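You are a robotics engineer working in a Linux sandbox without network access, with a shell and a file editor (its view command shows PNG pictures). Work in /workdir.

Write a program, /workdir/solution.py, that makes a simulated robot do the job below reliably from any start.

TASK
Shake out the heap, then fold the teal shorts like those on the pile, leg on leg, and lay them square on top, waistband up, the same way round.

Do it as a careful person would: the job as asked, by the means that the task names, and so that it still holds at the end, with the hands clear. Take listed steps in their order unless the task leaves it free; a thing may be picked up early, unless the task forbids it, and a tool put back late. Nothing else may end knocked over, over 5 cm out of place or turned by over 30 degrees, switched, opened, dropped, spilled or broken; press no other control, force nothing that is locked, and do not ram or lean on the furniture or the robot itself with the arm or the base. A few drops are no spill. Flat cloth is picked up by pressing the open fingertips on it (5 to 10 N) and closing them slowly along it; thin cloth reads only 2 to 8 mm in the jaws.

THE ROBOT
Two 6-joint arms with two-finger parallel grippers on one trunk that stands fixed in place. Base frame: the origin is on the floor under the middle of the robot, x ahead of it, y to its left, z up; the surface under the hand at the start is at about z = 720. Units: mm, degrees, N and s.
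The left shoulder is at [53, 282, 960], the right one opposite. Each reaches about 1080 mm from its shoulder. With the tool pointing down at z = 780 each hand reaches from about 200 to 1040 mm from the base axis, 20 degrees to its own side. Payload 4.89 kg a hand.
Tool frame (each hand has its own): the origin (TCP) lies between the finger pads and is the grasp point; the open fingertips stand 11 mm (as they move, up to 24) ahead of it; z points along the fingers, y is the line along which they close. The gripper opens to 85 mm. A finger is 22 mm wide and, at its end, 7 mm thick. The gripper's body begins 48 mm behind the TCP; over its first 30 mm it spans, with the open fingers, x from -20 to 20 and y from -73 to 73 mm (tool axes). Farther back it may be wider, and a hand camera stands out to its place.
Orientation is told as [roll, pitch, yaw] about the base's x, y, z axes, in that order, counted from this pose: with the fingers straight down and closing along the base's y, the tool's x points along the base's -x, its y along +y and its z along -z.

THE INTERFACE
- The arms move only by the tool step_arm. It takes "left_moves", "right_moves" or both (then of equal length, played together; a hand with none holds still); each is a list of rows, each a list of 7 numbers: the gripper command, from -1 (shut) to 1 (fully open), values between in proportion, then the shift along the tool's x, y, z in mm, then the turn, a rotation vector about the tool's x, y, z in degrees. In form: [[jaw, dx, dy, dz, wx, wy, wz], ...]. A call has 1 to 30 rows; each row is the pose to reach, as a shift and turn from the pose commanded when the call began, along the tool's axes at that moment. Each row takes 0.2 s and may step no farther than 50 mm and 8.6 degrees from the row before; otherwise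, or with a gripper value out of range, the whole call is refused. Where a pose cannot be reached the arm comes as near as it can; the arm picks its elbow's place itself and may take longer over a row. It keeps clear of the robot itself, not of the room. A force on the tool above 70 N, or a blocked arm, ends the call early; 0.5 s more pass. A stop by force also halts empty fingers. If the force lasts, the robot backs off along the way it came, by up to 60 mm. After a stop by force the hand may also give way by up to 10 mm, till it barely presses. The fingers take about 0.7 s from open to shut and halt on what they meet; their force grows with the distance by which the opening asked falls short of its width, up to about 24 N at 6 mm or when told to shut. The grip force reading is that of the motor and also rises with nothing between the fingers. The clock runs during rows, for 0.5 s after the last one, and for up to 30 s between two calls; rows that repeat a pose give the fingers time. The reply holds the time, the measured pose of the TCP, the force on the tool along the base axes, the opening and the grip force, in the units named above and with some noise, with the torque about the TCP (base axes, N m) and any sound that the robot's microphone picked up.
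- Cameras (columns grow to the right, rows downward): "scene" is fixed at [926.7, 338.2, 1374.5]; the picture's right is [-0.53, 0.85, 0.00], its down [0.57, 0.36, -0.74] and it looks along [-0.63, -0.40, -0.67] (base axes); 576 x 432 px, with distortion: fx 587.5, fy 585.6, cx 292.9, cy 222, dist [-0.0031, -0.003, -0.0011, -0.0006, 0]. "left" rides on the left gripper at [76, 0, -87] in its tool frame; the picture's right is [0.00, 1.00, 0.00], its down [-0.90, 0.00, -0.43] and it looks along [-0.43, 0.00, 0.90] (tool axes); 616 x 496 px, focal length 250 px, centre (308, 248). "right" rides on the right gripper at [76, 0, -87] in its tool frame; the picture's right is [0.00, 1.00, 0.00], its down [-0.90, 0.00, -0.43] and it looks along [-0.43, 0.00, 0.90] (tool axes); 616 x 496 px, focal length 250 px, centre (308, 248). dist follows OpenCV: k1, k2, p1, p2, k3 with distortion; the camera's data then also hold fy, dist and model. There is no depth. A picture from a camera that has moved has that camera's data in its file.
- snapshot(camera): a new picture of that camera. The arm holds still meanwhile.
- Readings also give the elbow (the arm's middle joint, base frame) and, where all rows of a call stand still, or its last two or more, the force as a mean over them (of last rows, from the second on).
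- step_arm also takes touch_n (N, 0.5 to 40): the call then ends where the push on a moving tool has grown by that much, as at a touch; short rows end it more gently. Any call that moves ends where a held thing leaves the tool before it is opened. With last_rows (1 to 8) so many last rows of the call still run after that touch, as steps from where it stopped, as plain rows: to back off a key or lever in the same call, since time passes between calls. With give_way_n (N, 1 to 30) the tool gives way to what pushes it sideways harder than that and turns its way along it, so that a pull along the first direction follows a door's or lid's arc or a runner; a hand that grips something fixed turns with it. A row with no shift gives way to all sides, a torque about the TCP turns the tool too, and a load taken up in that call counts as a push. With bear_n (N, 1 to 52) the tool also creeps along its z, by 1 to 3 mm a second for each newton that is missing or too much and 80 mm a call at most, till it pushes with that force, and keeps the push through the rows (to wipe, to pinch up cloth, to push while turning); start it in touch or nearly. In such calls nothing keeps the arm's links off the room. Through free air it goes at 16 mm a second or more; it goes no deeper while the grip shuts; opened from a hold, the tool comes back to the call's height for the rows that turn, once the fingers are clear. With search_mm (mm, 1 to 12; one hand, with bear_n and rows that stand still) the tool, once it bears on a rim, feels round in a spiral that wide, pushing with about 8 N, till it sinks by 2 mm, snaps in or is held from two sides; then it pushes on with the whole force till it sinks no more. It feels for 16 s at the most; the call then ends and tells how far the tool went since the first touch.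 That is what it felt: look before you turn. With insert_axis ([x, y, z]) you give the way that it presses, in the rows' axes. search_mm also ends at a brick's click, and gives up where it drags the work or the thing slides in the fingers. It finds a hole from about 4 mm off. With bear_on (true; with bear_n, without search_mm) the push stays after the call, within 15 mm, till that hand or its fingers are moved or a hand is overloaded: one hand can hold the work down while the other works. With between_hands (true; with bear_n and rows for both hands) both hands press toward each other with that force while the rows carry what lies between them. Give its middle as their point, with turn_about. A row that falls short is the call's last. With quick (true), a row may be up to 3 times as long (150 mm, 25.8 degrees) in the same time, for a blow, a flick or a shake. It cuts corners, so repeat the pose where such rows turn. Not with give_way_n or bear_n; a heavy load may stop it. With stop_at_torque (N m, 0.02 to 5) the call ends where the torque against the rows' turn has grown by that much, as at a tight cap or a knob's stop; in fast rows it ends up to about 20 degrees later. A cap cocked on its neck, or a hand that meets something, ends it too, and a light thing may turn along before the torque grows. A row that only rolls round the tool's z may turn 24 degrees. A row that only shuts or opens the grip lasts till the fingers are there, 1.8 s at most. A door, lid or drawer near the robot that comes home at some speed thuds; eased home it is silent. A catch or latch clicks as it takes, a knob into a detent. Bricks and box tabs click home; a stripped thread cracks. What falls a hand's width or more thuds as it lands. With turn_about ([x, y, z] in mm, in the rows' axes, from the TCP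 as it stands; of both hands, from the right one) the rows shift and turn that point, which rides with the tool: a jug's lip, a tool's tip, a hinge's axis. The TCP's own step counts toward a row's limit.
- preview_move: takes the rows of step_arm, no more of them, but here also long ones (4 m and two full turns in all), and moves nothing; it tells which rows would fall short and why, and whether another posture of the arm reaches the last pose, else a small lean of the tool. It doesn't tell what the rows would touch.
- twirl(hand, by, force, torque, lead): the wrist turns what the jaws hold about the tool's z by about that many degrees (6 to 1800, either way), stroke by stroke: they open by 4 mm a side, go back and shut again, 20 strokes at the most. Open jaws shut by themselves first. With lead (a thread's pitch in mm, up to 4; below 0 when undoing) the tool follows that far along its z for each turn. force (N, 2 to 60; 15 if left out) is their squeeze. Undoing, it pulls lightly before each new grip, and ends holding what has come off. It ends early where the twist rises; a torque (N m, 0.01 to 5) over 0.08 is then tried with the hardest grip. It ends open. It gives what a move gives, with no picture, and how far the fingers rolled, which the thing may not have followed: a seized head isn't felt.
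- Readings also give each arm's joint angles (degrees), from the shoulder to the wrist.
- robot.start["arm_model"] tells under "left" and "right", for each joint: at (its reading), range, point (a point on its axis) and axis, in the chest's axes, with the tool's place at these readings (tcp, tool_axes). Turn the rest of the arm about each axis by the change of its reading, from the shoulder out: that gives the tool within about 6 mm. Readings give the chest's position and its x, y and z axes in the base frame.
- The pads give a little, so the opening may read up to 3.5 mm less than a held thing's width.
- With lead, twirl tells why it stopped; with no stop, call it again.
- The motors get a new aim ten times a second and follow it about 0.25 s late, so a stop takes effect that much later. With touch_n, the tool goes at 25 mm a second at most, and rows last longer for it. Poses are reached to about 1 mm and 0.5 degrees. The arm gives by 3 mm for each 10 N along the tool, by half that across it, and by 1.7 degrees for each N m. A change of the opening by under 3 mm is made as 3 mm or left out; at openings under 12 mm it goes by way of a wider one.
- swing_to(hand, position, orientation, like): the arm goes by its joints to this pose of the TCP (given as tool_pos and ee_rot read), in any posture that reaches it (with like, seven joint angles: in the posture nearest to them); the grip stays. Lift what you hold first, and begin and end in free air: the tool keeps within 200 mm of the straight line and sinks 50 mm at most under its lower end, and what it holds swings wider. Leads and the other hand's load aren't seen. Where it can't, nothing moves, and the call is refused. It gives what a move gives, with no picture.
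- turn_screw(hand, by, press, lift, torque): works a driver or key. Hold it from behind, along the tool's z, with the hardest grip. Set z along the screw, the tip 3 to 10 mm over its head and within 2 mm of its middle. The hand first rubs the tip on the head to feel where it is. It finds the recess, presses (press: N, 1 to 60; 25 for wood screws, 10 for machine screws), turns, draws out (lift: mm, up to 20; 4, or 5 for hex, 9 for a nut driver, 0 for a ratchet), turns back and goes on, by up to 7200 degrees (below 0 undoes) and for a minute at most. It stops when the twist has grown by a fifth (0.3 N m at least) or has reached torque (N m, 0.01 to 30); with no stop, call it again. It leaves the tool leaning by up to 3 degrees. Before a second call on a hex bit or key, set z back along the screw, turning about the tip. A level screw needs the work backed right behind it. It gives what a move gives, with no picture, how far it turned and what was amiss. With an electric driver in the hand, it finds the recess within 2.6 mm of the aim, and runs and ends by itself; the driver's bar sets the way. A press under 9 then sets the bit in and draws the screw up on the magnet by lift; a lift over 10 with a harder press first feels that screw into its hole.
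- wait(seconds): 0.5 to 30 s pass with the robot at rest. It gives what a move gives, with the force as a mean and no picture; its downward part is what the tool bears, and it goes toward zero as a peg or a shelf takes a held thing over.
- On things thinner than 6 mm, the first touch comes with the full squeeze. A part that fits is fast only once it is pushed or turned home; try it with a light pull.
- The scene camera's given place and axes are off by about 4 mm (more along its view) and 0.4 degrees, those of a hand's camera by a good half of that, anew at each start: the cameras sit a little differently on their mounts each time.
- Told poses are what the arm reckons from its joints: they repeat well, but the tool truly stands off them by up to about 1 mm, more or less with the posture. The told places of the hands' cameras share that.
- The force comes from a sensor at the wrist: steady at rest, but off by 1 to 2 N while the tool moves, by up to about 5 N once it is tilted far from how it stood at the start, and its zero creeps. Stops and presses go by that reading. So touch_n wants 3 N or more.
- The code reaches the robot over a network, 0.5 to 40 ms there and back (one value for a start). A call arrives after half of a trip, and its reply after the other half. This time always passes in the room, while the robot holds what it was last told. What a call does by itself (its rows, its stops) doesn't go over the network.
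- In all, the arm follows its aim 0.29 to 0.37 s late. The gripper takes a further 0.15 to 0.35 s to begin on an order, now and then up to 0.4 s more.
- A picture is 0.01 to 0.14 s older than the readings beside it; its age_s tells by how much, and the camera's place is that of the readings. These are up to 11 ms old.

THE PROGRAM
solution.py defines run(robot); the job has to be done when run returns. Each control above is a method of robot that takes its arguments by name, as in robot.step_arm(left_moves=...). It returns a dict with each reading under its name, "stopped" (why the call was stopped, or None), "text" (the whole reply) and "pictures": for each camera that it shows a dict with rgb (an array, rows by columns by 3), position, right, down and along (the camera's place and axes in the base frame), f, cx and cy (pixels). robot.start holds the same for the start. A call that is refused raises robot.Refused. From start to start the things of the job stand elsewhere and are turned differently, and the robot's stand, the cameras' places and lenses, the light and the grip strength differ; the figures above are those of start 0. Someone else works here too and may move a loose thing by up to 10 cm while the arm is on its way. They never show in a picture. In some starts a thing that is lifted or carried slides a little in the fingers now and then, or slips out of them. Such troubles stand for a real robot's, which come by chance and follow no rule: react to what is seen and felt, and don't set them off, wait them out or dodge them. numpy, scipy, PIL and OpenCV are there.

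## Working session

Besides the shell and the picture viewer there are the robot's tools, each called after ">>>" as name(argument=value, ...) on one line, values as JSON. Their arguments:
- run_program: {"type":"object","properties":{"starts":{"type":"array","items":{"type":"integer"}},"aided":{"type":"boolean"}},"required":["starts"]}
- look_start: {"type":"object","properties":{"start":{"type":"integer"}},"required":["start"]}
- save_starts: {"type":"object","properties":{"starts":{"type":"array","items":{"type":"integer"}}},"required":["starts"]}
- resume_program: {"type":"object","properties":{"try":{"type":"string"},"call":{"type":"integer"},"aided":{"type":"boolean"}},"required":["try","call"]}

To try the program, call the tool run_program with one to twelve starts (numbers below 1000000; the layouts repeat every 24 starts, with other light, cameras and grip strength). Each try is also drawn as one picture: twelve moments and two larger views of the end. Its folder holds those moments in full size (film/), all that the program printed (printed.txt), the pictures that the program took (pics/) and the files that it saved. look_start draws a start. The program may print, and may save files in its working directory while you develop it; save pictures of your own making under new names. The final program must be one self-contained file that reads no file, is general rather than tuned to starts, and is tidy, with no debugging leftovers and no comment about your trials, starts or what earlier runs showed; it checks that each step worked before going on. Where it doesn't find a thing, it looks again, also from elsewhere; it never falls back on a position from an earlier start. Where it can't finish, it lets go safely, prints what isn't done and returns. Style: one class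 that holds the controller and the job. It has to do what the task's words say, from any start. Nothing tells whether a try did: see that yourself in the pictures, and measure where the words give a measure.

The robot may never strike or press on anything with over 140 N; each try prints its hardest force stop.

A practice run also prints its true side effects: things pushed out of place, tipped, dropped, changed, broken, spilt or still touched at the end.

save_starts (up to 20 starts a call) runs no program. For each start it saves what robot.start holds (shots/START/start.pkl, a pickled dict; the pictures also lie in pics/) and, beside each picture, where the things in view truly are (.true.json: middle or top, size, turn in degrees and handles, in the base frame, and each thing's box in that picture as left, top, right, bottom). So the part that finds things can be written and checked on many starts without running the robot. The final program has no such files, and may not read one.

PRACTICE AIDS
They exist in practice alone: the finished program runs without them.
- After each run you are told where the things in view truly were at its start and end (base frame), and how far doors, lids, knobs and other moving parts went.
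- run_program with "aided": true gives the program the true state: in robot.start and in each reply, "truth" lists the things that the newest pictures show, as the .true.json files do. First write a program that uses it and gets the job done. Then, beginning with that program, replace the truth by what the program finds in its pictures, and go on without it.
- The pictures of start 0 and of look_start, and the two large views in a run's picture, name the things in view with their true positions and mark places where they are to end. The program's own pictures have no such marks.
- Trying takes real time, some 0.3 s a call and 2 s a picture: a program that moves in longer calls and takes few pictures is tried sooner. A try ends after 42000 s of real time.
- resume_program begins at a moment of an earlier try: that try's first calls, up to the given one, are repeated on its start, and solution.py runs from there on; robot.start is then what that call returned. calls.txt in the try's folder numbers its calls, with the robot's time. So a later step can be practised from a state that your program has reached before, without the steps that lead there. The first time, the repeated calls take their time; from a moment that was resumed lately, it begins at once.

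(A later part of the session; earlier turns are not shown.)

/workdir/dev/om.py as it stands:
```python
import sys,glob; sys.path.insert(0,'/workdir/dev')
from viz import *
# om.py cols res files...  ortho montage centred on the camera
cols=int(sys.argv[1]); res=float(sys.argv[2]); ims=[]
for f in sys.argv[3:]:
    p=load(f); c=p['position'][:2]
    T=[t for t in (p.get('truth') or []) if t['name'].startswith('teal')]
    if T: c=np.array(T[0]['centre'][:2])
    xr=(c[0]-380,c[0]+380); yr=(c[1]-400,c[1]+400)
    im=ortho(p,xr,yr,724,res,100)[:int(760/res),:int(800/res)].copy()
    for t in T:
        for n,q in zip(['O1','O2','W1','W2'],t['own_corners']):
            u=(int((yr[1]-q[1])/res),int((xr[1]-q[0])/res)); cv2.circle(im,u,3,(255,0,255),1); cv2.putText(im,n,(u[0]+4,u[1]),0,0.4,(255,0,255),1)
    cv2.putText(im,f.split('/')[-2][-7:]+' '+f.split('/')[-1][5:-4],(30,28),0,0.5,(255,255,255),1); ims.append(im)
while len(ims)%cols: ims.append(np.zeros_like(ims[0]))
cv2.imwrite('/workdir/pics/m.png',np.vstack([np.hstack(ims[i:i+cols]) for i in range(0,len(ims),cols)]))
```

```bash
cd /workdir && sed -n 700,940p dev/main.py; cat dev/hook.py; cat dev/ed.py; cat dev/mk.sh dev/v.sh
```

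```text
        corners, across = self.ends(cloth), not self.legs_apart(cloth)
        if across:
            far = extreme(cloth, 0)
            corners[min(HANDS, key=lambda hand: np.linalg.norm(corners[hand] - far))] = far
        self.pinch_tips({hand: tip_near(cloth, corner) for hand, corner in corners.items()})
        self.lay_by_ends(min(np.linalg.norm(corners["left"] - corners["right"]), 570), across)

    # ------------------------------------------------------------------ laying flat

    @staticmethod
    def find_waist(cloth):
        """The heading from the legs to the waist and the waist's two ends, if it lies open on the far side."""
        angle = 0.0
        for _ in range(3):
            left, right = extreme(cloth, angle + 40), extreme(cloth, angle - 40)
            angle = heading(left - right) - 90
        up, across = local(cloth, (left + right) / 2, angle).T
        band = (up > -60) & (up < -25) & (abs(across) < WAIST - 25)
        beyond = (up > 15) | ((up > -35) & (abs(across) > WAIST + 22))
        crotch = max(up[abs(across - out) < 2].min(initial=0) for out in range(-40, 41, 4))
        fits = abs(np.linalg.norm(left - right) - 2 * WAIST) < 35 and abs(angle) < 50 and crotch < 45 - CROTCH
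        if fits and band.sum() * 4 > 0.9 * 35 * 2 * (WAIST - 25) and beyond.sum() * 4 < 400:
            return angle, {"left": left, "right": right}

    def lay_by_waist(self, angle, corners):
        """Lift the shorts by both ends of the waistband, shake them and lay them flat on the bench."""
        self.pinch({hand: self.grip_at(hand, place([(-9, SIDE[hand] * 17)], corners[hand], angle),
                                       angle - SIDE[hand] * np.array([90, 70, 50])) for hand in HANDS}, 50.0)
        width = np.linalg.norm(corners["left"] - corners["right"]) - 36
        x, y = (corners["left"][0] + corners["right"][0]) / 2, self.bench[1]
        self.carry(self.held(y, 90, [(x - 70, width, 200, REACH)]))
        self.swing_down(y, 90, width, 460, self.bench[0] - 460, self.bench[0] - 5)

    # ------------------------------------------------------------------ folding

    @staticmethod
    def fold_path(hand, source, target, angle, down, skew=0, lean=0, swing=0, lead=0):
        """The spot to pinch, and the arc that takes a corner of the left side onto its mate.

        `down` is 1 at the waist and -1 at the hem. The hand is turned by `skew`; it leans outward by
        `lean` at first and by `swing` more on the way, so that one arm passes under the other. The
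        arc's second pose lies `lead` degrees along it.
        """
        along, inside = 24 - skew * 0.2, 2 + skew * 0.12
        turn = -down * skew
        start = place([(-down * along, inside)], source, angle)[0]
        end = place([(-down * (along - 3), -inside)], target, angle)[0] + (29 - 3 * down) * direction(angle + 90 - turn)
        path = []
        for phase in (0, *np.linspace(np.radians(lead), np.pi, 10)):
            height = 18 + 0.27 * np.linalg.norm(end - start) * np.sin(phase)
            tip = at(start + (end - start) * (1 - np.cos(phase)) / 2, TABLE_Z + height)
            least = lean * (1 if down > 0 else 1 - phase / np.pi) + swing * np.sin(phase)
            pose = fingertips_at(hand, tip, angle + turn * np.cos(phase), int(least), level=phase == 0)
            path.append((*pose, 46.0))
        return start, path

    def fold_plans(self, cloth, angle):
        """Ways to fold: the waist's hand, the spot that each hand pinches, and the waypoints of both.

        The hands get ready (waypoints 0, 1), one pinches the hem and leads (2, 3), the other pinches
        the waist (4), and they go over together. The right hand comes in low, from its own side.
        """
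        waist = extreme(cloth, angle + 40), extreme(cloth, angle - 40), angle, 1
        hem = extreme(cloth, angle + 140), extreme(cloth, angle - 140), angle, -1
        styles = (0, 0, 30), (0, 15, 30), (30, 15, 30), (55, 25, 25), (0, 0, 0)
        for lead, style, far in product((0, 45, 65), styles, HANDS):
            near = OTHER[far]
            spots, paths = {}, {}
            spots[far], paths[far] = self.fold_path(far, *waist, lean=24)
            spots[near], paths[near] = self.fold_path(near, *hem, *style, lead)
            if any(path[0][1][2, 2] > -np.cos(np.radians(34)) for path in paths.values()):
                continue
            waiting = *fingertips_at(far, at(spots[far], TABLE_Z + 260), angle, 24, level=False), 46.0
            position, axes, gap = paths[near][0]
            above = position + 55 * UP, axes, gap
            entry = above if near == "left" else ((position[0], self.bench[1] - 400, TABLE_Z + 180), angle, gap)
            yield far, spots, {far: [waiting] * 4 + paths[far][1:],
                               near: [entry, above, *paths[near][:2], *paths[near][1:]]}

    def plan_fold(self, cloth, angle):
        """The first way to fold that the arms can follow, if possible with room between them; else None."""
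        for margin in (12, 0):
            for plan in self.fold_plans(cloth, angle):
                if self.can(plan[2], margin):
                    return plan

    def draw_leg_in(self, cloth, angle):
        """Swing the left leg toward the right one by its inner corner, to bring its outer corner within reach."""
        outer = extreme(cloth, angle + 140)
        leg = cloth[np.linalg.norm(cloth - outer, axis=1) < HEM]
        spot = place([(22, -8)], extreme(leg, angle - 140), angle)[0]
        pull = np.clip(np.linalg.norm(outer - ARM_AXIS["right"]) - 960, 60, 220)
        self.move({"right": self.rest("right")})
        self.pinch({"left": self.grip_at("left", [spot], [angle])}, 45.0)
        path = [(at(spot + part * pull * direction(angle - 90), TABLE_Z + 55), angle) for part in (0, 1)]
        self.move({"left": path}, step=30)
        self.release(["left"])

    def fold_leg_on_leg(self, cloth, angle):
        """Fold the left half onto the right one."""
        plan = self.plan_fold(cloth, angle)
        if plan is None:
            self.draw_leg_in(cloth, angle)
            plan = self.plan_fold(self.cloth(self.look_at_bench()), angle)
        if plan is None:
            raise RuntimeError("the arms can't reach the left side of the shorts")
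        far, spots, paths = plan
        near = OTHER[far]
        self.move({hand: path[:2] for hand, path in paths.items()})
        self.pinch({near: (spots[near], paths[near][2][1])}, 46.0)
        self.carry({near: paths[near][3][:2]})
        self.pinch({far: (spots[far], paths[far][4][1])}, 46.0)
        self.carry({hand: [pose[:2] for pose in path[5:]] for hand, path in paths.items()})
        self.release(HANDS)

    @staticmethod
    def turned_edge(picture, origin, angle):
        """How far below the waist the upper leg's side edge lies turned back, by the ridge it makes; else None."""
        downs, insets = np.meshgrid(np.arange(20, LENGTH, 2), np.arange(-20, 131, 2), indexing="ij")
        strip = place(np.dstack([-downs, side_seam(downs) - insets]), origin, angle)
        shade, teal = (sample(picture, image, strip, TABLE_Z + 10)[0]
                       for image in (log_colour(picture)[..., 1], tealness(picture)))
        shade = cv2.GaussianBlur(shade, (0, 0), sigmaX=0.8, sigmaY=4)
        ridge = np.maximum(*(cv2.morphologyEx(shade, kind, np.ones((1, 9), np.uint8))
                             for kind in (cv2.MORPH_BLACKHAT, cv2.MORPH_TOPHAT)))
        ridge *= cv2.erode((teal > 0).astype(np.uint8), np.ones((1, 21), np.uint8))
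        for down in (240, 135, 345):
            if np.median(ridge[abs(downs[:, 0] - down) < 45].max(1)) > 0.08:
                return down

    def smooth_edge(self, origin, angle, down):
        """Stroke the upper leg's side edge outward while the left hand steadies the centre fold."""
        def pose(hand, out, height):
            tip = at(place([(-down, out)], origin, angle)[0], TABLE_Z + height)
            axes = fingertips_at(hand, tip, angle - SIDE[hand] * 90, 15)[1]
            return tip - 11 * axes[:, 2], axes, OPEN

        steady, edge = 25 if down < CROTCH else 70, side_seam(down)
        first, height = max(edge - 95, steady + 108), 15 if down > 200 else 17
        self.move({"left": [pose("left", steady, level) for level in (90, 25, 8)],
                   "right": [pose("right", first, level) for level in (90, 30, height + 3)]})
        self.move({"right": [pose("right", out, height) for out in (first + 15, edge + 8)]}, touch_n=8)
        for hand in ("right", "left"):
            self.move({hand: (self.position[hand] + 55 * UP,)})

    # ------------------------------------------------------------------ onto the pile

    def pile_path(self, pitch):
        """The hands' waypoints that draw the hanging shorts onto the pile, waistband on top, and then draw back."""
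        corner, angle = self.pile
        paths = {}
        for hand, out in zip(HANDS, GRIPS):
            path = [fingertips_at(hand, at(place([(33 + ahead, out)], corner, angle)[0], PILE_Z + height),
                                  angle - SIDE[hand] * 90, level=False, pitch=pitch * part)
                    for ahead, height, part in ((300, 286, 0), (175, 156, 0.4), (60, 56, 1), (0, 21, 1))]
            position, axes = path[-1]
            back = position - 30 * axes[:, 2] + 25 * UP
            paths[hand] = path + [(back, axes), (back + (min(5 * pitch, 130), 0, 60), axes)]
        return paths

    def lay_on_pile(self, origin, angle):
        """Lift the shorts along the cross fold, so that both ends hang down, and draw them onto the pile."""
        spots = dict(zip(HANDS, place([(-CROSS_FOLD, out) for out in GRIPS], origin, angle)))
        self.pinch({hand: self.grip_at(hand, [spot], [angle - SIDE[hand] * 90], 70.0)
                    for hand, spot in spots.items()}, 70.0)
        self.move({hand: fingertips_at(hand, at(spot, PILE_Z + 300), angle - SIDE[hand] * 90, level=False)
                   for hand, spot in spots.items()})
        known, hover = self.pile, {hand: path[0] for hand, path in self.pile_path(0).items()}
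        self.carry(hover, 30)
        self.find_pile(self.look(hover, *HANDS), self.pile_centre(), 400, known[1] + np.arange(-30, 31, 10))
        if np.linalg.norm(self.pile_centre() - place([(130, 145)], *known)[0]) < 15:
            self.pile = known
        paths = self.first_possible(self.pile_path(pitch) for pitch in (0, 15, 25, 35, 45, 55))
        self.carry({hand: path[:-2] for hand, path in paths.items()}, 40)
        self.set_gap(HANDS, 40.0)
        self.move({hand: path[-2:] for hand, path in paths.items()})

    def measure_result(self):
        """How far the edges of the folded shorts lie from those of the pile, and their gap to the wanted outline."""
        picture, = self.look({"left": self.rest("left"), "right": self.pile_view()}, "right")
        cloth = self.cloth(picture, PILE_Z + 12)
        points = local(cloth, *self.pile)
        edges = np.array([points.min(0) - FOLDED.min(0), points.max(0) - FOLDED.max(0)])
        return edges, fit_shape(FOLDED, cloth, *self.pile)

    # ------------------------------------------------------------------ the job

    def run_of(self, name):
        """How many times in a row this step has just been taken."""
        return len(list(takewhile(name.__eq__, reversed(self.steps))))

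    def choose_step(self):
        """Look how the shorts lie; returns the name of the step that brings them further, and its arguments."""
        last = self.steps[-1]
        halved = last in ("fold_leg_on_leg", "smooth_edge", "lay_on_pile")
        picture = self.look_at_bench(HEM / 2, 520) if halved else self.look_at_bench()
        cloth, laid_at = self.cloth(picture), self.bench
        self.choose_bench()
        if halved:
            origin, angle, gap = fit_shape(HALF, cloth, laid_at, 0.0)
            if gap < 35:
                down = self.turned_edge(picture, origin, angle) if self.run_of("smooth_edge") < 3 else None
                return ("smooth_edge", origin, angle, down) if down else ("lay_on_pile", origin, angle)
        if last in ("lay_by_waist", "fold_leg_on_leg"):
            _, angle, gap = fit_shape(FLAT, cloth, laid_at, 0.0)
            if gap < 24 + 4 * self.steps.count("lay_by_waist"):
                return "fold_leg_on_leg", cloth, angle
        if self.steps[::-1].index("shake_out") < 8:
            legs_apart = self.legs_apart(cloth)
            waist = self.find_waist(cloth) if legs_apart or last == "lay_by_waist" else None
            if waist and self.run_of("lay_by_waist") < 3:
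                return "lay_by_waist", *waist
            if (legs_apart and self.run_of("take_both_legs") < 2) or (last == "shake_out" and self.lies_across(cloth)):
                return "take_both_legs", cloth
        if np.ptp(cloth[:, 1]) > 450 and self.run_of("shake_out") < 3:
            return "shake_out", None, cloth
        return "shake_out", cloth.mean(0)

    def work(self):
        step = "shake_out", self.survey()
        for _ in range(30):
            try:
                name, *arguments = step or self.choose_step()
                self.steps.append(name)
                getattr(self, name)(*arguments)
                if name == "lay_on_pile":
                    self.measure_result()
                    return
            except (RuntimeError, self.robot.Refused) as trouble:
                print("Trying again:", trouble)
                self.let_go()
            step = None


def run(robot):
    ShortsFolder(robot).work()

# ---- development hook
import pickle, time, traceback
CAP = 420
LOG = open('log.txt', 'w', buffering=1)
def _fmt(x):
    if isinstance(x, np.ndarray): return f'<{x.shape}>' if x.size > 8 else str(np.round(x).astype(int).tolist())
    if isinstance(x, dict): return '<pic>' if 'rgb' in x else '{' + ', '.join(f'{k}:{_fmt(v)}' for k, v in x.items()) + '}'
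    if isinstance(x, (list, tuple)): return '(' + ', '.join(map(_fmt, x)) + ')'
    if isinstance(x, (float, np.floating)): return f'{x:.2f}' if abs(x) < 10 else f'{x:.0f}'
    return str(x)[:60]
def log(*a): print(*[x if isinstance(x, str) else _fmt(x) for x in a], file=LOG)
class Spy:
    def __init__(s, r): s._r = r; s.n = 0; s.t = r.start['t']; s.stack = ['']; s.calls = 0
    def __getattr__(s, k): return getattr(s._r, k)
    def step_arm(s, **k):
        if s.t - s._r.start['t'] > CAP: raise SystemError('time cap')
        t0 = s.t; r = s._r.step_arm(**k); s.t = r['t']; s.calls += 1
        why = [l[:230] for l in r['text'].split('\n') if 'out of reach' in l]
        if k.get('quick') and s.stack[-1] == 'swing_down': log('  swing took', s.t - t0)
        if why or r['stopped']: log('  !!', s.stack[-1], str(r['stopped']), *why)
        if 'bear_n' in k: log('  bear', *[f"{h[0]} {_fmt(np.array(r[h+'_tool_pos']))} F{_fmt(np.array(r[h+'_ft_force']))} w{r[h+'_width']}" for h in HANDS if h + '_moves' in k])
        return r
    def preview_move(s, **k):
        r = s._r.preview_move(**k)
        if 'fall short' in r['text'] and s.stack[-1] != 'plan_fold': log('  preview', s.stack[-1], r['text'][:200].replace('\n', '|'))
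        return r
    def snapshot(s, camera):
        r = s._r.snapshot(camera=camera); s.n += 1
        tag = [x for x in s.stack if x != 'look'][-1]
        pickle.dump(dict(r['pictures'][camera], truth=r.get('truth')), open(f'snap_{s.n:02d}_{tag}_{camera}.pkl', 'wb'))
        T = [x for x in r.get('truth') or [] if x['name'].startswith('teal')]
        log(f'  snap {s.n} t={s.t:.1f}', *(['truth', str(np.array(T[0]['own_corners']).astype(int).tolist()), str(T[0]['lies_open']), str(T[0]['top_z'])] if T else []))
        return r
QUIET = {'adopt_measured_pose', 'rows', 'play', 'waypoints', 'move', 'can', 'first_possible', 'set_gap', 'lifted_axes', 'rest', 'look', 'viewpoint', 'cloth', 'pile_centre', 'hanging_point', 'from_side', 'side_views', 'upright_grip', 'grip_at', 'release', 'fit_pile', 'holds', 'work', 'check_hold', 'run_of', 'fold_plans', 'fold_path', 'pile_path', 'pile_view', 'choose_bench', 'look_at_bench', 'pinch', 'find_heap', 'measure_table', 'between_hands', 'carry', 'find_pile', 'clear', 'gap_to_pile', 'ends', 'legs_apart', 'lies_across', 'choose_step', 'held'}
def _plan(r):
    P = r[2][OTHER[r[0]]]; return f'lean{np.degrees(np.arccos(min(1, -P[2][1][2, 2]))):.0f} yaw{yaw_of(P[2][1]):.0f} lead{np.linalg.norm(P[3][0] - P[2][0]):.0f}'
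def _wrap(job, spy, name):
    f = getattr(job, name)
    def g(*a, **k):
        spy.stack.append(name); t0 = spy.t
        try:
            r = f(*a, **k); log(f'{t0:.1f}-{spy.t:.1f}', name, '' if name in ('find_pile', 'measure_table') else a, '->', (r and (r[0], r[1], _plan(r))) if name == 'plan_fold' else job.pile if name == 'find_pile' and r else r, *(['PILE', job.pile] if name == 'measure_result' else []), *(['w', [job.reading[h + '_width'] for h in HANDS]] if name in ('shake', 'catch_lowest_corner', 'pick_up') else []))
            if name in ('survey',): log('  STATE', repr(dict(near=job.near and float(job.near), far=job.far and float(job.far), left_edge=job.left_edge and float(job.left_edge), pile=job.pile and (job.pile[0].round(1).tolist(), job.pile[1]), bench=None if job.bench is None else job.bench.round(1).tolist())))
            return r
        except Exception as e: log(f'{t0:.1f}-{spy.t:.1f}', name, 'RAISED', str(e)[:200]); raise
        finally: spy.stack.pop()
    setattr(job, name, g)
_fit = fit_shape
def fit_shape(shape, *a):
    r = _fit(shape, *a); log('  fit', 'FLAT' if shape is FLAT else 'HALF' if shape is HALF else 'FOLDED', r); return r
def restore(job, st):
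    job.near, job.far, job.left_edge = st['near'], st['far'], st['left_edge']; job.pile = (np.array(st['pile'][0]), st['pile'][1]); job.bench = np.array(st['bench'])
def dev_job(job): job.work()
def run(robot):
    spy = Spy(robot); job = ShortsFolder(spy)
    for name in vars(ShortsFolder):
        if not name.startswith('_') and name not in QUIET: _wrap(job, spy, name)
    try: dev_job(job)
    except Exception as e: log(traceback.format_exc()); print('EXC', str(e)[:100])
s=open('/workdir/dev/main.py').read()
def rep(a,b,n=1):
    global s
    assert s.count(a)==n,(a,s.count(a)); s=s.replace(a,b)
def between(a,b,new):
    global s
    i=s.index(a); j=s.index(b,i); s=s[:i]+new+s[j:]
def save(): open('/workdir/dev/main.py','w').write(s)
#!/bin/bash
cd /workdir; cp dev/main.py solution.py
(for k in "0 1 2 3 4 5 6 7 8 9 10 11" "12 13 14 15 16 17 18 19 20 21 22 23"; do python3 dev/mock.py $k > "/tmp/mock_${k%% *}.txt" 2>&1 & done; wait); cat /tmp/mock_{0,12}.txt | cut -c1-250 | uniq -c
#!/bin/bash
# v.sh experiment 'python settings'
cd /workdir; (cat dev/main.py dev/hook.py dev/$1.py; echo "$2") > solution.py
```

```bash
cd /workdir && cat dev/mock.py | head -120; ls; ls -d runs/* 2>/dev/null | tail -5; cat dev/dig.py dev/story.sh dev/fin.py
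```

```text
"""dry run of solution.py: kinematics and crude pictures only"""
import sys,re,pickle,os,numpy as np,cv2
from scipy.spatial.transform import Rotation as Rot
os.makedirs('/tmp/mock',exist_ok=True); os.chdir('/tmp/mock'); sys.path.insert(0,'/workdir'); sys.dont_write_bytecode=True
import solution as M
PILES=eval(re.search(r'PILES = (.*)',open('/workdir/dev/base.py').read()).group(1)); PILES[19]=[335,-306,-83]
TAB={0:(170,680),1:(364,582),2:(216,580),4:(116,535),5:(112,535),6:(268,585),7:(168,472),8:(116,530),9:(168,485),11:(168,513),12:(210,250),18:(300,930)}
rng=np.random.default_rng(0); TEX=cv2.GaussianBlur(rng.normal(0,1,(900,900)).astype(np.float32),(0,0),2.5)*0.9
class Refused(Exception): pass
class Robot:
    Refused=Refused
    def __init__(s,no):
        s.start=pickle.load(open(f'/workdir/shots/{no}/start.pkl','rb')); s.t=0; s.job=None
        px,py,yaw=PILES[no]; s.near,s.left=TAB.get(no,(px-230,py+940)); s.pile=(np.array([px,py])-M.place([(134,152)],0,yaw+90)[0],yaw+90)
        s.p={h:np.array(s.start[h+'_tool_pos'],float) for h in M.HANDS}; s.R={h:Rot.from_euler('xyz',s.start[h+'_ee_rot'],degrees=True).as_matrix()@M.tool(0) for h in M.HANDS}; s.j={h:1 for h in M.HANDS}
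        s.state='heap'; s.heap=None; s.warn=[]; s.calls=0
    def stack(s):
        f=sys._getframe(); out=[]
        while f:
            out.append(f.f_code.co_name)
            if isinstance(f.f_locals.get('self'),M.ShortsFolder): s.job=f.f_locals['self']
            if f.f_code.co_name=='survey' and 'heap' in f.f_locals: s.heap=f.f_locals['heap']
            f=f.f_back
        return out
    def poses(s,h,rows): return [(s.p[h]+s.R[h]@r[1:4],s.R[h]@Rot.from_rotvec(r[4:],degrees=True).as_matrix(),r[0]) for r in rows]
    def bad(s,h,p,R):
        o,u=M.span(h,p,R[:,:]); return np.hypot(o,u)>812 or (o<148 and u<250)
    def preview_move(s,**k):
        return {'text':'would fall short' if any(s.bad(h,p,R) for h in M.HANDS if h+'_moves' in k for p,R,_ in s.poses(h,k[h+'_moves'])) else 'ok'}
    def step_arm(s,**k):
        st=s.stack(); n={len(k[h+'_moves']) for h in M.HANDS if h+'_moves' in k}; assert len(n)==1 and max(n)<=30; s.t+=0.2*max(n)+0.5; q=3 if k.get('quick') else 1; s.calls+=1
        where=[x for x in st[1:] if x not in ('play','move','look','step_arm','g','<genexpr>','<listcomp>')][:2]
        for h in M.HANDS:
            for p,R,j in s.poses(h,k.get(h+'_moves',[])):
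                assert -1<=j<=1 and np.linalg.norm(p-s.p[h])<=50*q and np.degrees(Rot.from_matrix(s.R[h].T@R).magnitude())<=8.6*q,(h,p,s.p[h])
                s.p[h],s.R[h],s.j[h]=p,R,j
                w=None
                if s.bad(h,p,R): w='reach'
                if (p+R@[76,0,-87])[2]<760 or (p+24*R[:,2])[2]<715: w='low'
                if w and not any(x[:3]==(w,h,where) for x in s.warn): s.warn.append((w,h,where,p.round().tolist(),np.round(M.span(h,p,R)).tolist()))
        for name,state in (('lay_by_ends','hem'),('lay_by_waist','flat'),('waist_variant','flat'),('fold_leg_on_leg','half'),('lay_on_pile','done'),('draw_leg_in','in')):
            if name in st and ('release' in st or name=='lay_on_pile' and 'set_gap' in st): s.state=state
        if 'shake_and_trail' in st and 'shake' in st: s.L=360 if s.state!='trail' else 590; s.state='trail'
        r={'t':s.t,'stopped':None,'text':''}
        for h in M.HANDS:
            r[h+'_tool_pos']=s.p[h].tolist(); r[h+'_ee_rot']=Rot.from_matrix(s.R[h]@M.tool(0)).as_euler('xyz',degrees=True).tolist(); r[h+'_width']=max((s.j[h]+1)*42.5,2.5+(5 if 'lay_on_pile' in st else 0)); r[h+'_ft_force']=[0,0,0]
        return r
    def snapshot(s,camera):
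        st=s.stack(); R=s.R[camera]; p=dict(position=s.p[camera]+R@[76,0,-87],right=R@[0,1,0],down=R@[-.902,0,-.431],along=R@[-.431,0,.902],f=250.,cx=308.,cy=248.,rgb=np.zeros((496,616,3)))
        v,u=np.indices((496,616)); d=p['along']+((u-308)/250)[...,None]*p['right']+((v-248)/250)[...,None]*p['down']
        hit=lambda z:(p['position']+d*((z-p['position'][2])/np.minimum(d[...,2],-1e-3))[...,None])[...,:2]
        X=hit(720); on=(X[...,0]>s.near)&(X[...,0]<s.near+800)&(X[...,1]<s.left)&(X[...,1]>s.left-1200); X=np.where(on[...,None],X,hit(0))
        t=cv2.remap(TEX,(X[...,0]/4%899).astype(np.float32),(X[...,1]/4%899).astype(np.float32),1); im=np.clip((1+t)[...,None]*np.array([180,130,85.])*np.where(on,1,.8)[...,None],0,255).astype(np.uint8)
        def poly(Q,z,c):
            a,b,_=M.project(p,np.c_[Q,np.full(len(Q),z)]); cv2.fillPoly(im,[np.round(np.c_[a,b]*8).astype(np.int32)],c,shift=3)
        if np.all((np.c_[M.place(M.FOLDED,*s.pile),np.full(9,751)]-p['position'])@p['along']>20): poly(M.place(M.FOLDED,*s.pile),751,(190,190,195))
        T=(90,150,150); b=s.job.bench
        if s.state=='heap': poly(s.heap+np.array([M.direction(a)*115 for a in range(0,360,20)]),760,T)
        if s.state=='flat': poly(M.place(M.FLAT,b,0),726,T)
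        if s.state=='in': poly(M.place(M.FLAT+np.c_[0*M.FLAT[:,0],np.where(M.FLAT[:,1]<-50,-M.FLAT[:,0]/465*np.clip(np.linalg.norm(b+(-465,303)-(60,-420))-990,60,190),0)],b,0),726,T)
        if s.state=='hem': poly(M.place(np.array([(0,183),(-50,186),(-420,300),(-290,0),(-420,-300),(-50,-186),(0,-183)]),b-(60,0),0),726,T)
        if s.state=='half' and not (s.j['left']<0 and s.j['right']<0): poly(M.place(M.HALF,b,0),730,T)
        if s.state=='done' and s.j['left']>-1: poly(M.place(M.FOLDED,*s.pile),770,T)
        if s.state=='trail':
            h=M.OTHER[camera]; poly(s.p[h][:2]+np.array([(0,0),(120,s.L-110),(10,s.L),(-120,s.L-110)])*[1,-M.SIDE[h]],730,T)
        p['rgb']=im; return {'pictures':{camera:p}}
for no in map(int,sys.argv[1:]) if sys.argv[1:] else range(24):
    r=Robot(no); M.run(r); print(no,r.state,int(r.t),r.calls,r.job.bench.round(),*r.warn)
__pycache__
dev
ov.py
pics
runs
shots
solution.py
start0
runs/040_start71
runs/041_start55
runs/042_start55
runs/043_start18
runs/044_start55
import re,glob,sys
V={}
for d in sorted(glob.glob(f'runs/{sys.argv[1]}_*')):
    out=[]; snap=None; v=None
    for l in open(d+'/log.txt'):
        m=re.match(r'  snap (\d+) t=(\d+)',l)
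        if m: snap=int(m.group(1)); t=m.group(2)
        for k,n in ((' shake_out (','SO'),(' take_both_legs (','B'),(' lay_by_waist (','W'),(' draw_leg_in (','IN'),(' smooth_edge (','SM'),(' fold_leg_on_leg (','FOLD'),(' lay_on_pile (','PILE'),(' let_go (','|')):
            if k in l: out.append(n)
        if l.startswith('VARIANT'): v=l[8:-1]; out.append('<'+v+'>')
        m=re.match(r'  fit (\w+) .*, ([\d.]+)\)',l)
        if m: out.append(f'{m.group(1)[:2]}[{snap-1}:{m.group(2)}]'); V.setdefault(v,[]).append(f'{d}/snap_{snap-1:02d}_*')
        if 'find_waist' in l and '-> None' in l: out.append(f'({snap-1})')
        m=re.match(r'[\d.-]+ (\w+) RAISED (.*)',l)
        if m and (not out or not out[-1].startswith('!')): out.append('!'+m.group(1)+':'+m.group(2)[:45])
    print(d[9:],' '.join(out),'t',t)
open('/tmp/variants.txt','w').write(' '.join(x for v in sorted(V,key=str) for x in V[v])); print({v:len(x) for v,x in sorted(V.items(),key=str)})
#!/bin/bash
# story.sh rundir : all bench pictures of a run, then the result
cd /workdir; d=$1; fs=$(ls $d/snap_*__left.pkl); n=$(echo $fs | wc -w); python3 dev/om.py $((n<5?n:5)) ${2:-2.0} $fs; cp pics/m.png pics/a.png
ls $d/snap_*measure* >/dev/null 2>&1 && python3 dev/fin.py 1 1.0 $d && python3 -c "
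import cv2,numpy as np
I=[cv2.imread('pics/%s.png'%k) for k in 'am'];H=max(a.shape[0] for a in I);p=lambda x:np.pad(x,((0,H-x.shape[0]),(0,0),(0,0)));cv2.imwrite('pics/m.png',np.hstack([p(a) for a in I]))"
import sys,glob,re; sys.path.insert(0,'/workdir/dev')
from viz import *
import main as M
# fin.py cols res rundirs : last result picture in the pile's frame, with the pile's outline
cols=int(sys.argv[1]); res=float(sys.argv[2]); ims=[]
for d in sys.argv[3:]:
    fs=sorted(glob.glob(d+'/snap_*measure_result*.pkl'))
    if not fs: continue
    f=fs[-1]; p=load(f); L=open(d+'/log.txt').read()
    m=re.findall(r'PILE \(\[(-?\d+), (-?\d+)\], (-?[\d.]+)\)',L); T=[t for t in p.get('truth') or [] if 'grey' in t['name']]
    if m: o=np.array(m[-1][:2],float); a=float(m[-1][2])
    else:
        o,a=eval(re.findall(r"'pile': (\(.*?\)), 'bench'",L)[0]); o=np.array(o)
    us=np.arange(330,-50,-res); vs=np.arange(-45,345,res); Q=M.place(np.stack(np.meshgrid(us,vs,indexing='ij'),-1),o,a)
    uv=proj(p,np.dstack([Q,np.full(Q.shape[:2],760)])).astype(np.float32); im=cv2.remap(p['rgb'],uv[...,0],uv[...,1],cv2.INTER_CUBIC)[:,:,::-1].copy()
    cv2.polylines(im,[np.round(np.c_[(M.FOLDED[:,1]+45)/res,(330-M.FOLDED[:,0])/res]).astype(np.int32)],True,(0,0,255),1)
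    cv2.putText(im,d.split('/')[-1],(3,14),0,0.5,(255,255,255),1); ims.append(im)
while len(ims)%cols: ims.append(np.zeros_like(ims[0]))
cv2.imwrite('/workdir/pics/m.png',np.vstack([np.hstack(ims[i:i+cols]) for i in range(0,len(ims),cols)]))
```

```bash
cd /workdir && cat /tmp/mock_0.txt /tmp/mock_12.txt 2>/dev/null | cut -c1-150 | grep -v Trying; grep -n "PILES =" dev/base.py; grep -h STATE runs/04*/log.txt runs/03*/log.txt | sort | uniq | cut -c1-200 | head -40; nproc
```

```text
0 done 142 74 [850. 273.]
1 done 133 66 [876. 110.]
2 done 133 66 [850. 145.]
3 done 143 74 [850. 319.]
4 done 134 66 [830.  78.]
5 done 133 66 [826. 110.]
6 done 132 66 [850. 173.]
7 done 132 66 [850.  79.]
8 done 133 66 [830. 102.]
9 done 132 66 [850. 106.]
10 done 144 74 [850. 262.]
11 done 132 66 [850. 150.] ('reach', 'right', ['fold_leg_on_leg', 'work'], [397.0, -252.0, 900.0], [145.0, 89.0])
12 done 134 66 [ 850. -114.] ('reach', 'right', ['carry', 'fold_leg_on_leg'], [400.0, -316.0, 859.0], [147.0, 99.0])
13 done 132 66 [850.  60.]
14 done 132 66 [850. 197.]
15 done 132 66 [850. 114.]
16 done 133 66 [850. 151.] ('reach', 'right', ['fold_leg_on_leg', 'work'], [397.0, -249.0, 900.0], [147.0, 89.0])
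17 done 133 66 [850. 138.]
18 done 144 74 [792. 424.]
19 done 133 66 [818. 202.]
20 done 132 66 [822. 203.] ('reach', 'right', ['fold_leg_on_leg', 'work'], [366.0, -197.0, 900.0], [144.0, 113.0])
21 done 132 66 [850. 229.]
22 done 132 66 [944. 143.]
23 done 132 66 [850. 200.]
129:PILES = {0: [417.0, -249.0, -74.0], 1: [599.0, -413.0, -98.0], 2: [473.0, -381.0, -81.0], 3: [409.0, -184.0, -85.0], 4: [309.0, -432.0, -89.0], 5: [339.0, -402.0, -93.0], 6: [501.0, -356.0, -79.0], 7: [373.0, -434.0, -88.0], 8: [366.0, -404.0, -91.0], 9: [417.0, -421.0, -101.0], 10: [366.0, -259.0, -76.0], 11: [393.0, -359.0, -90.0], 12: [463.0, -694.0, -75.0], 13: [468.0, -489.0, -100.0], 14: [447.0, -318.0, -86.0], 15: [447.0, -411.0, -99.0], 16: [439.0, -367.0, -85.0], 17: [484.0, -373.0, -89.0], 18: [554.0, -70.0, -92.0], 20: [338.0, -301.0, -96.0], 21: [470.0, -293.0, -75.0], 22: [660.0, -373.0, -87.0], 23: [366.0, -304.0, -93.0], 19: [300, -270, -85]}
  STATE {'near': 160.0, 'far': 899.0, 'left_edge': 671.0688524590164, 'pile': ([205.7, -144.9], 13.0), 'bench': [814.0, 255.9]}
  STATE {'near': 160.0, 'far': 911.0, 'left_edge': 529.6969696969697, 'pile': ([236.0, -249.1], -1.0), 'bench': [826.0, 103.9]}
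  STATE {'near': 160.0, 'far': 923.0, 'left_edge': 635.3142857142857, 'pile': ([187.2, -174.6], 7.0), 'bench': [838.0, 200.0]}
  STATE {'near': 160.0, 'far': 947.0, 'left_edge': 480.8, 'pile': ([232.9, -286.5], 1.0), 'bench': [850.0, 74.2]}
  STATE {'near': 160.0, 'far': 951.0, 'left_edge': 782.1196581196581, 'pile': ([261.8, -40.3], 4.0), 'bench': [850.0, 319.2]}
  STATE {'near': 161.0, 'far': 915.0, 'left_edge': 527.1920792079209, 'pile': ([179.3, -281.8], 0.0), 'bench': [830.0, 74.2]}
  STATE {'near': 161.0, 'far': 915.0, 'left_edge': 583.6705882352942, 'pile': ([241.4, -144.6], -4.0), 'bench': [830.0, 200.0]}
  STATE {'near': 213.0, 'far': 1003.0, 'left_edge': 475.1853211009174, 'pile': ([365.0, -313.7], -11.0), 'bench': [850.0, 60.0]}
  STATE {'near': 213.0, 'far': 1007.0, 'left_edge': 231.97324414715717, 'pile': ([297.0, -576.8], 14.0), 'bench': [850.0, -121.0]}
  STATE {'near': 329.0, 'far': 1115.0, 'left_edge': 933.5843137254901, 'pile': ([424.4, 87.0], -2.0), 'bench': [814.0, 425.0]}
  STATE {'near': 361.0, 'far': 1143.0, 'left_edge': 581.2730696798494, 'pile': ([485.1, -243.2], -9.0), 'bench': [876.0, 109.8]}
  STATE {'near': 413.0, 'far': 1223.0, 'left_edge': 524.989247311828, 'pile': ([515.1, -230.6], 2.0), 'bench': [928.0, 134.6]}
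2
```

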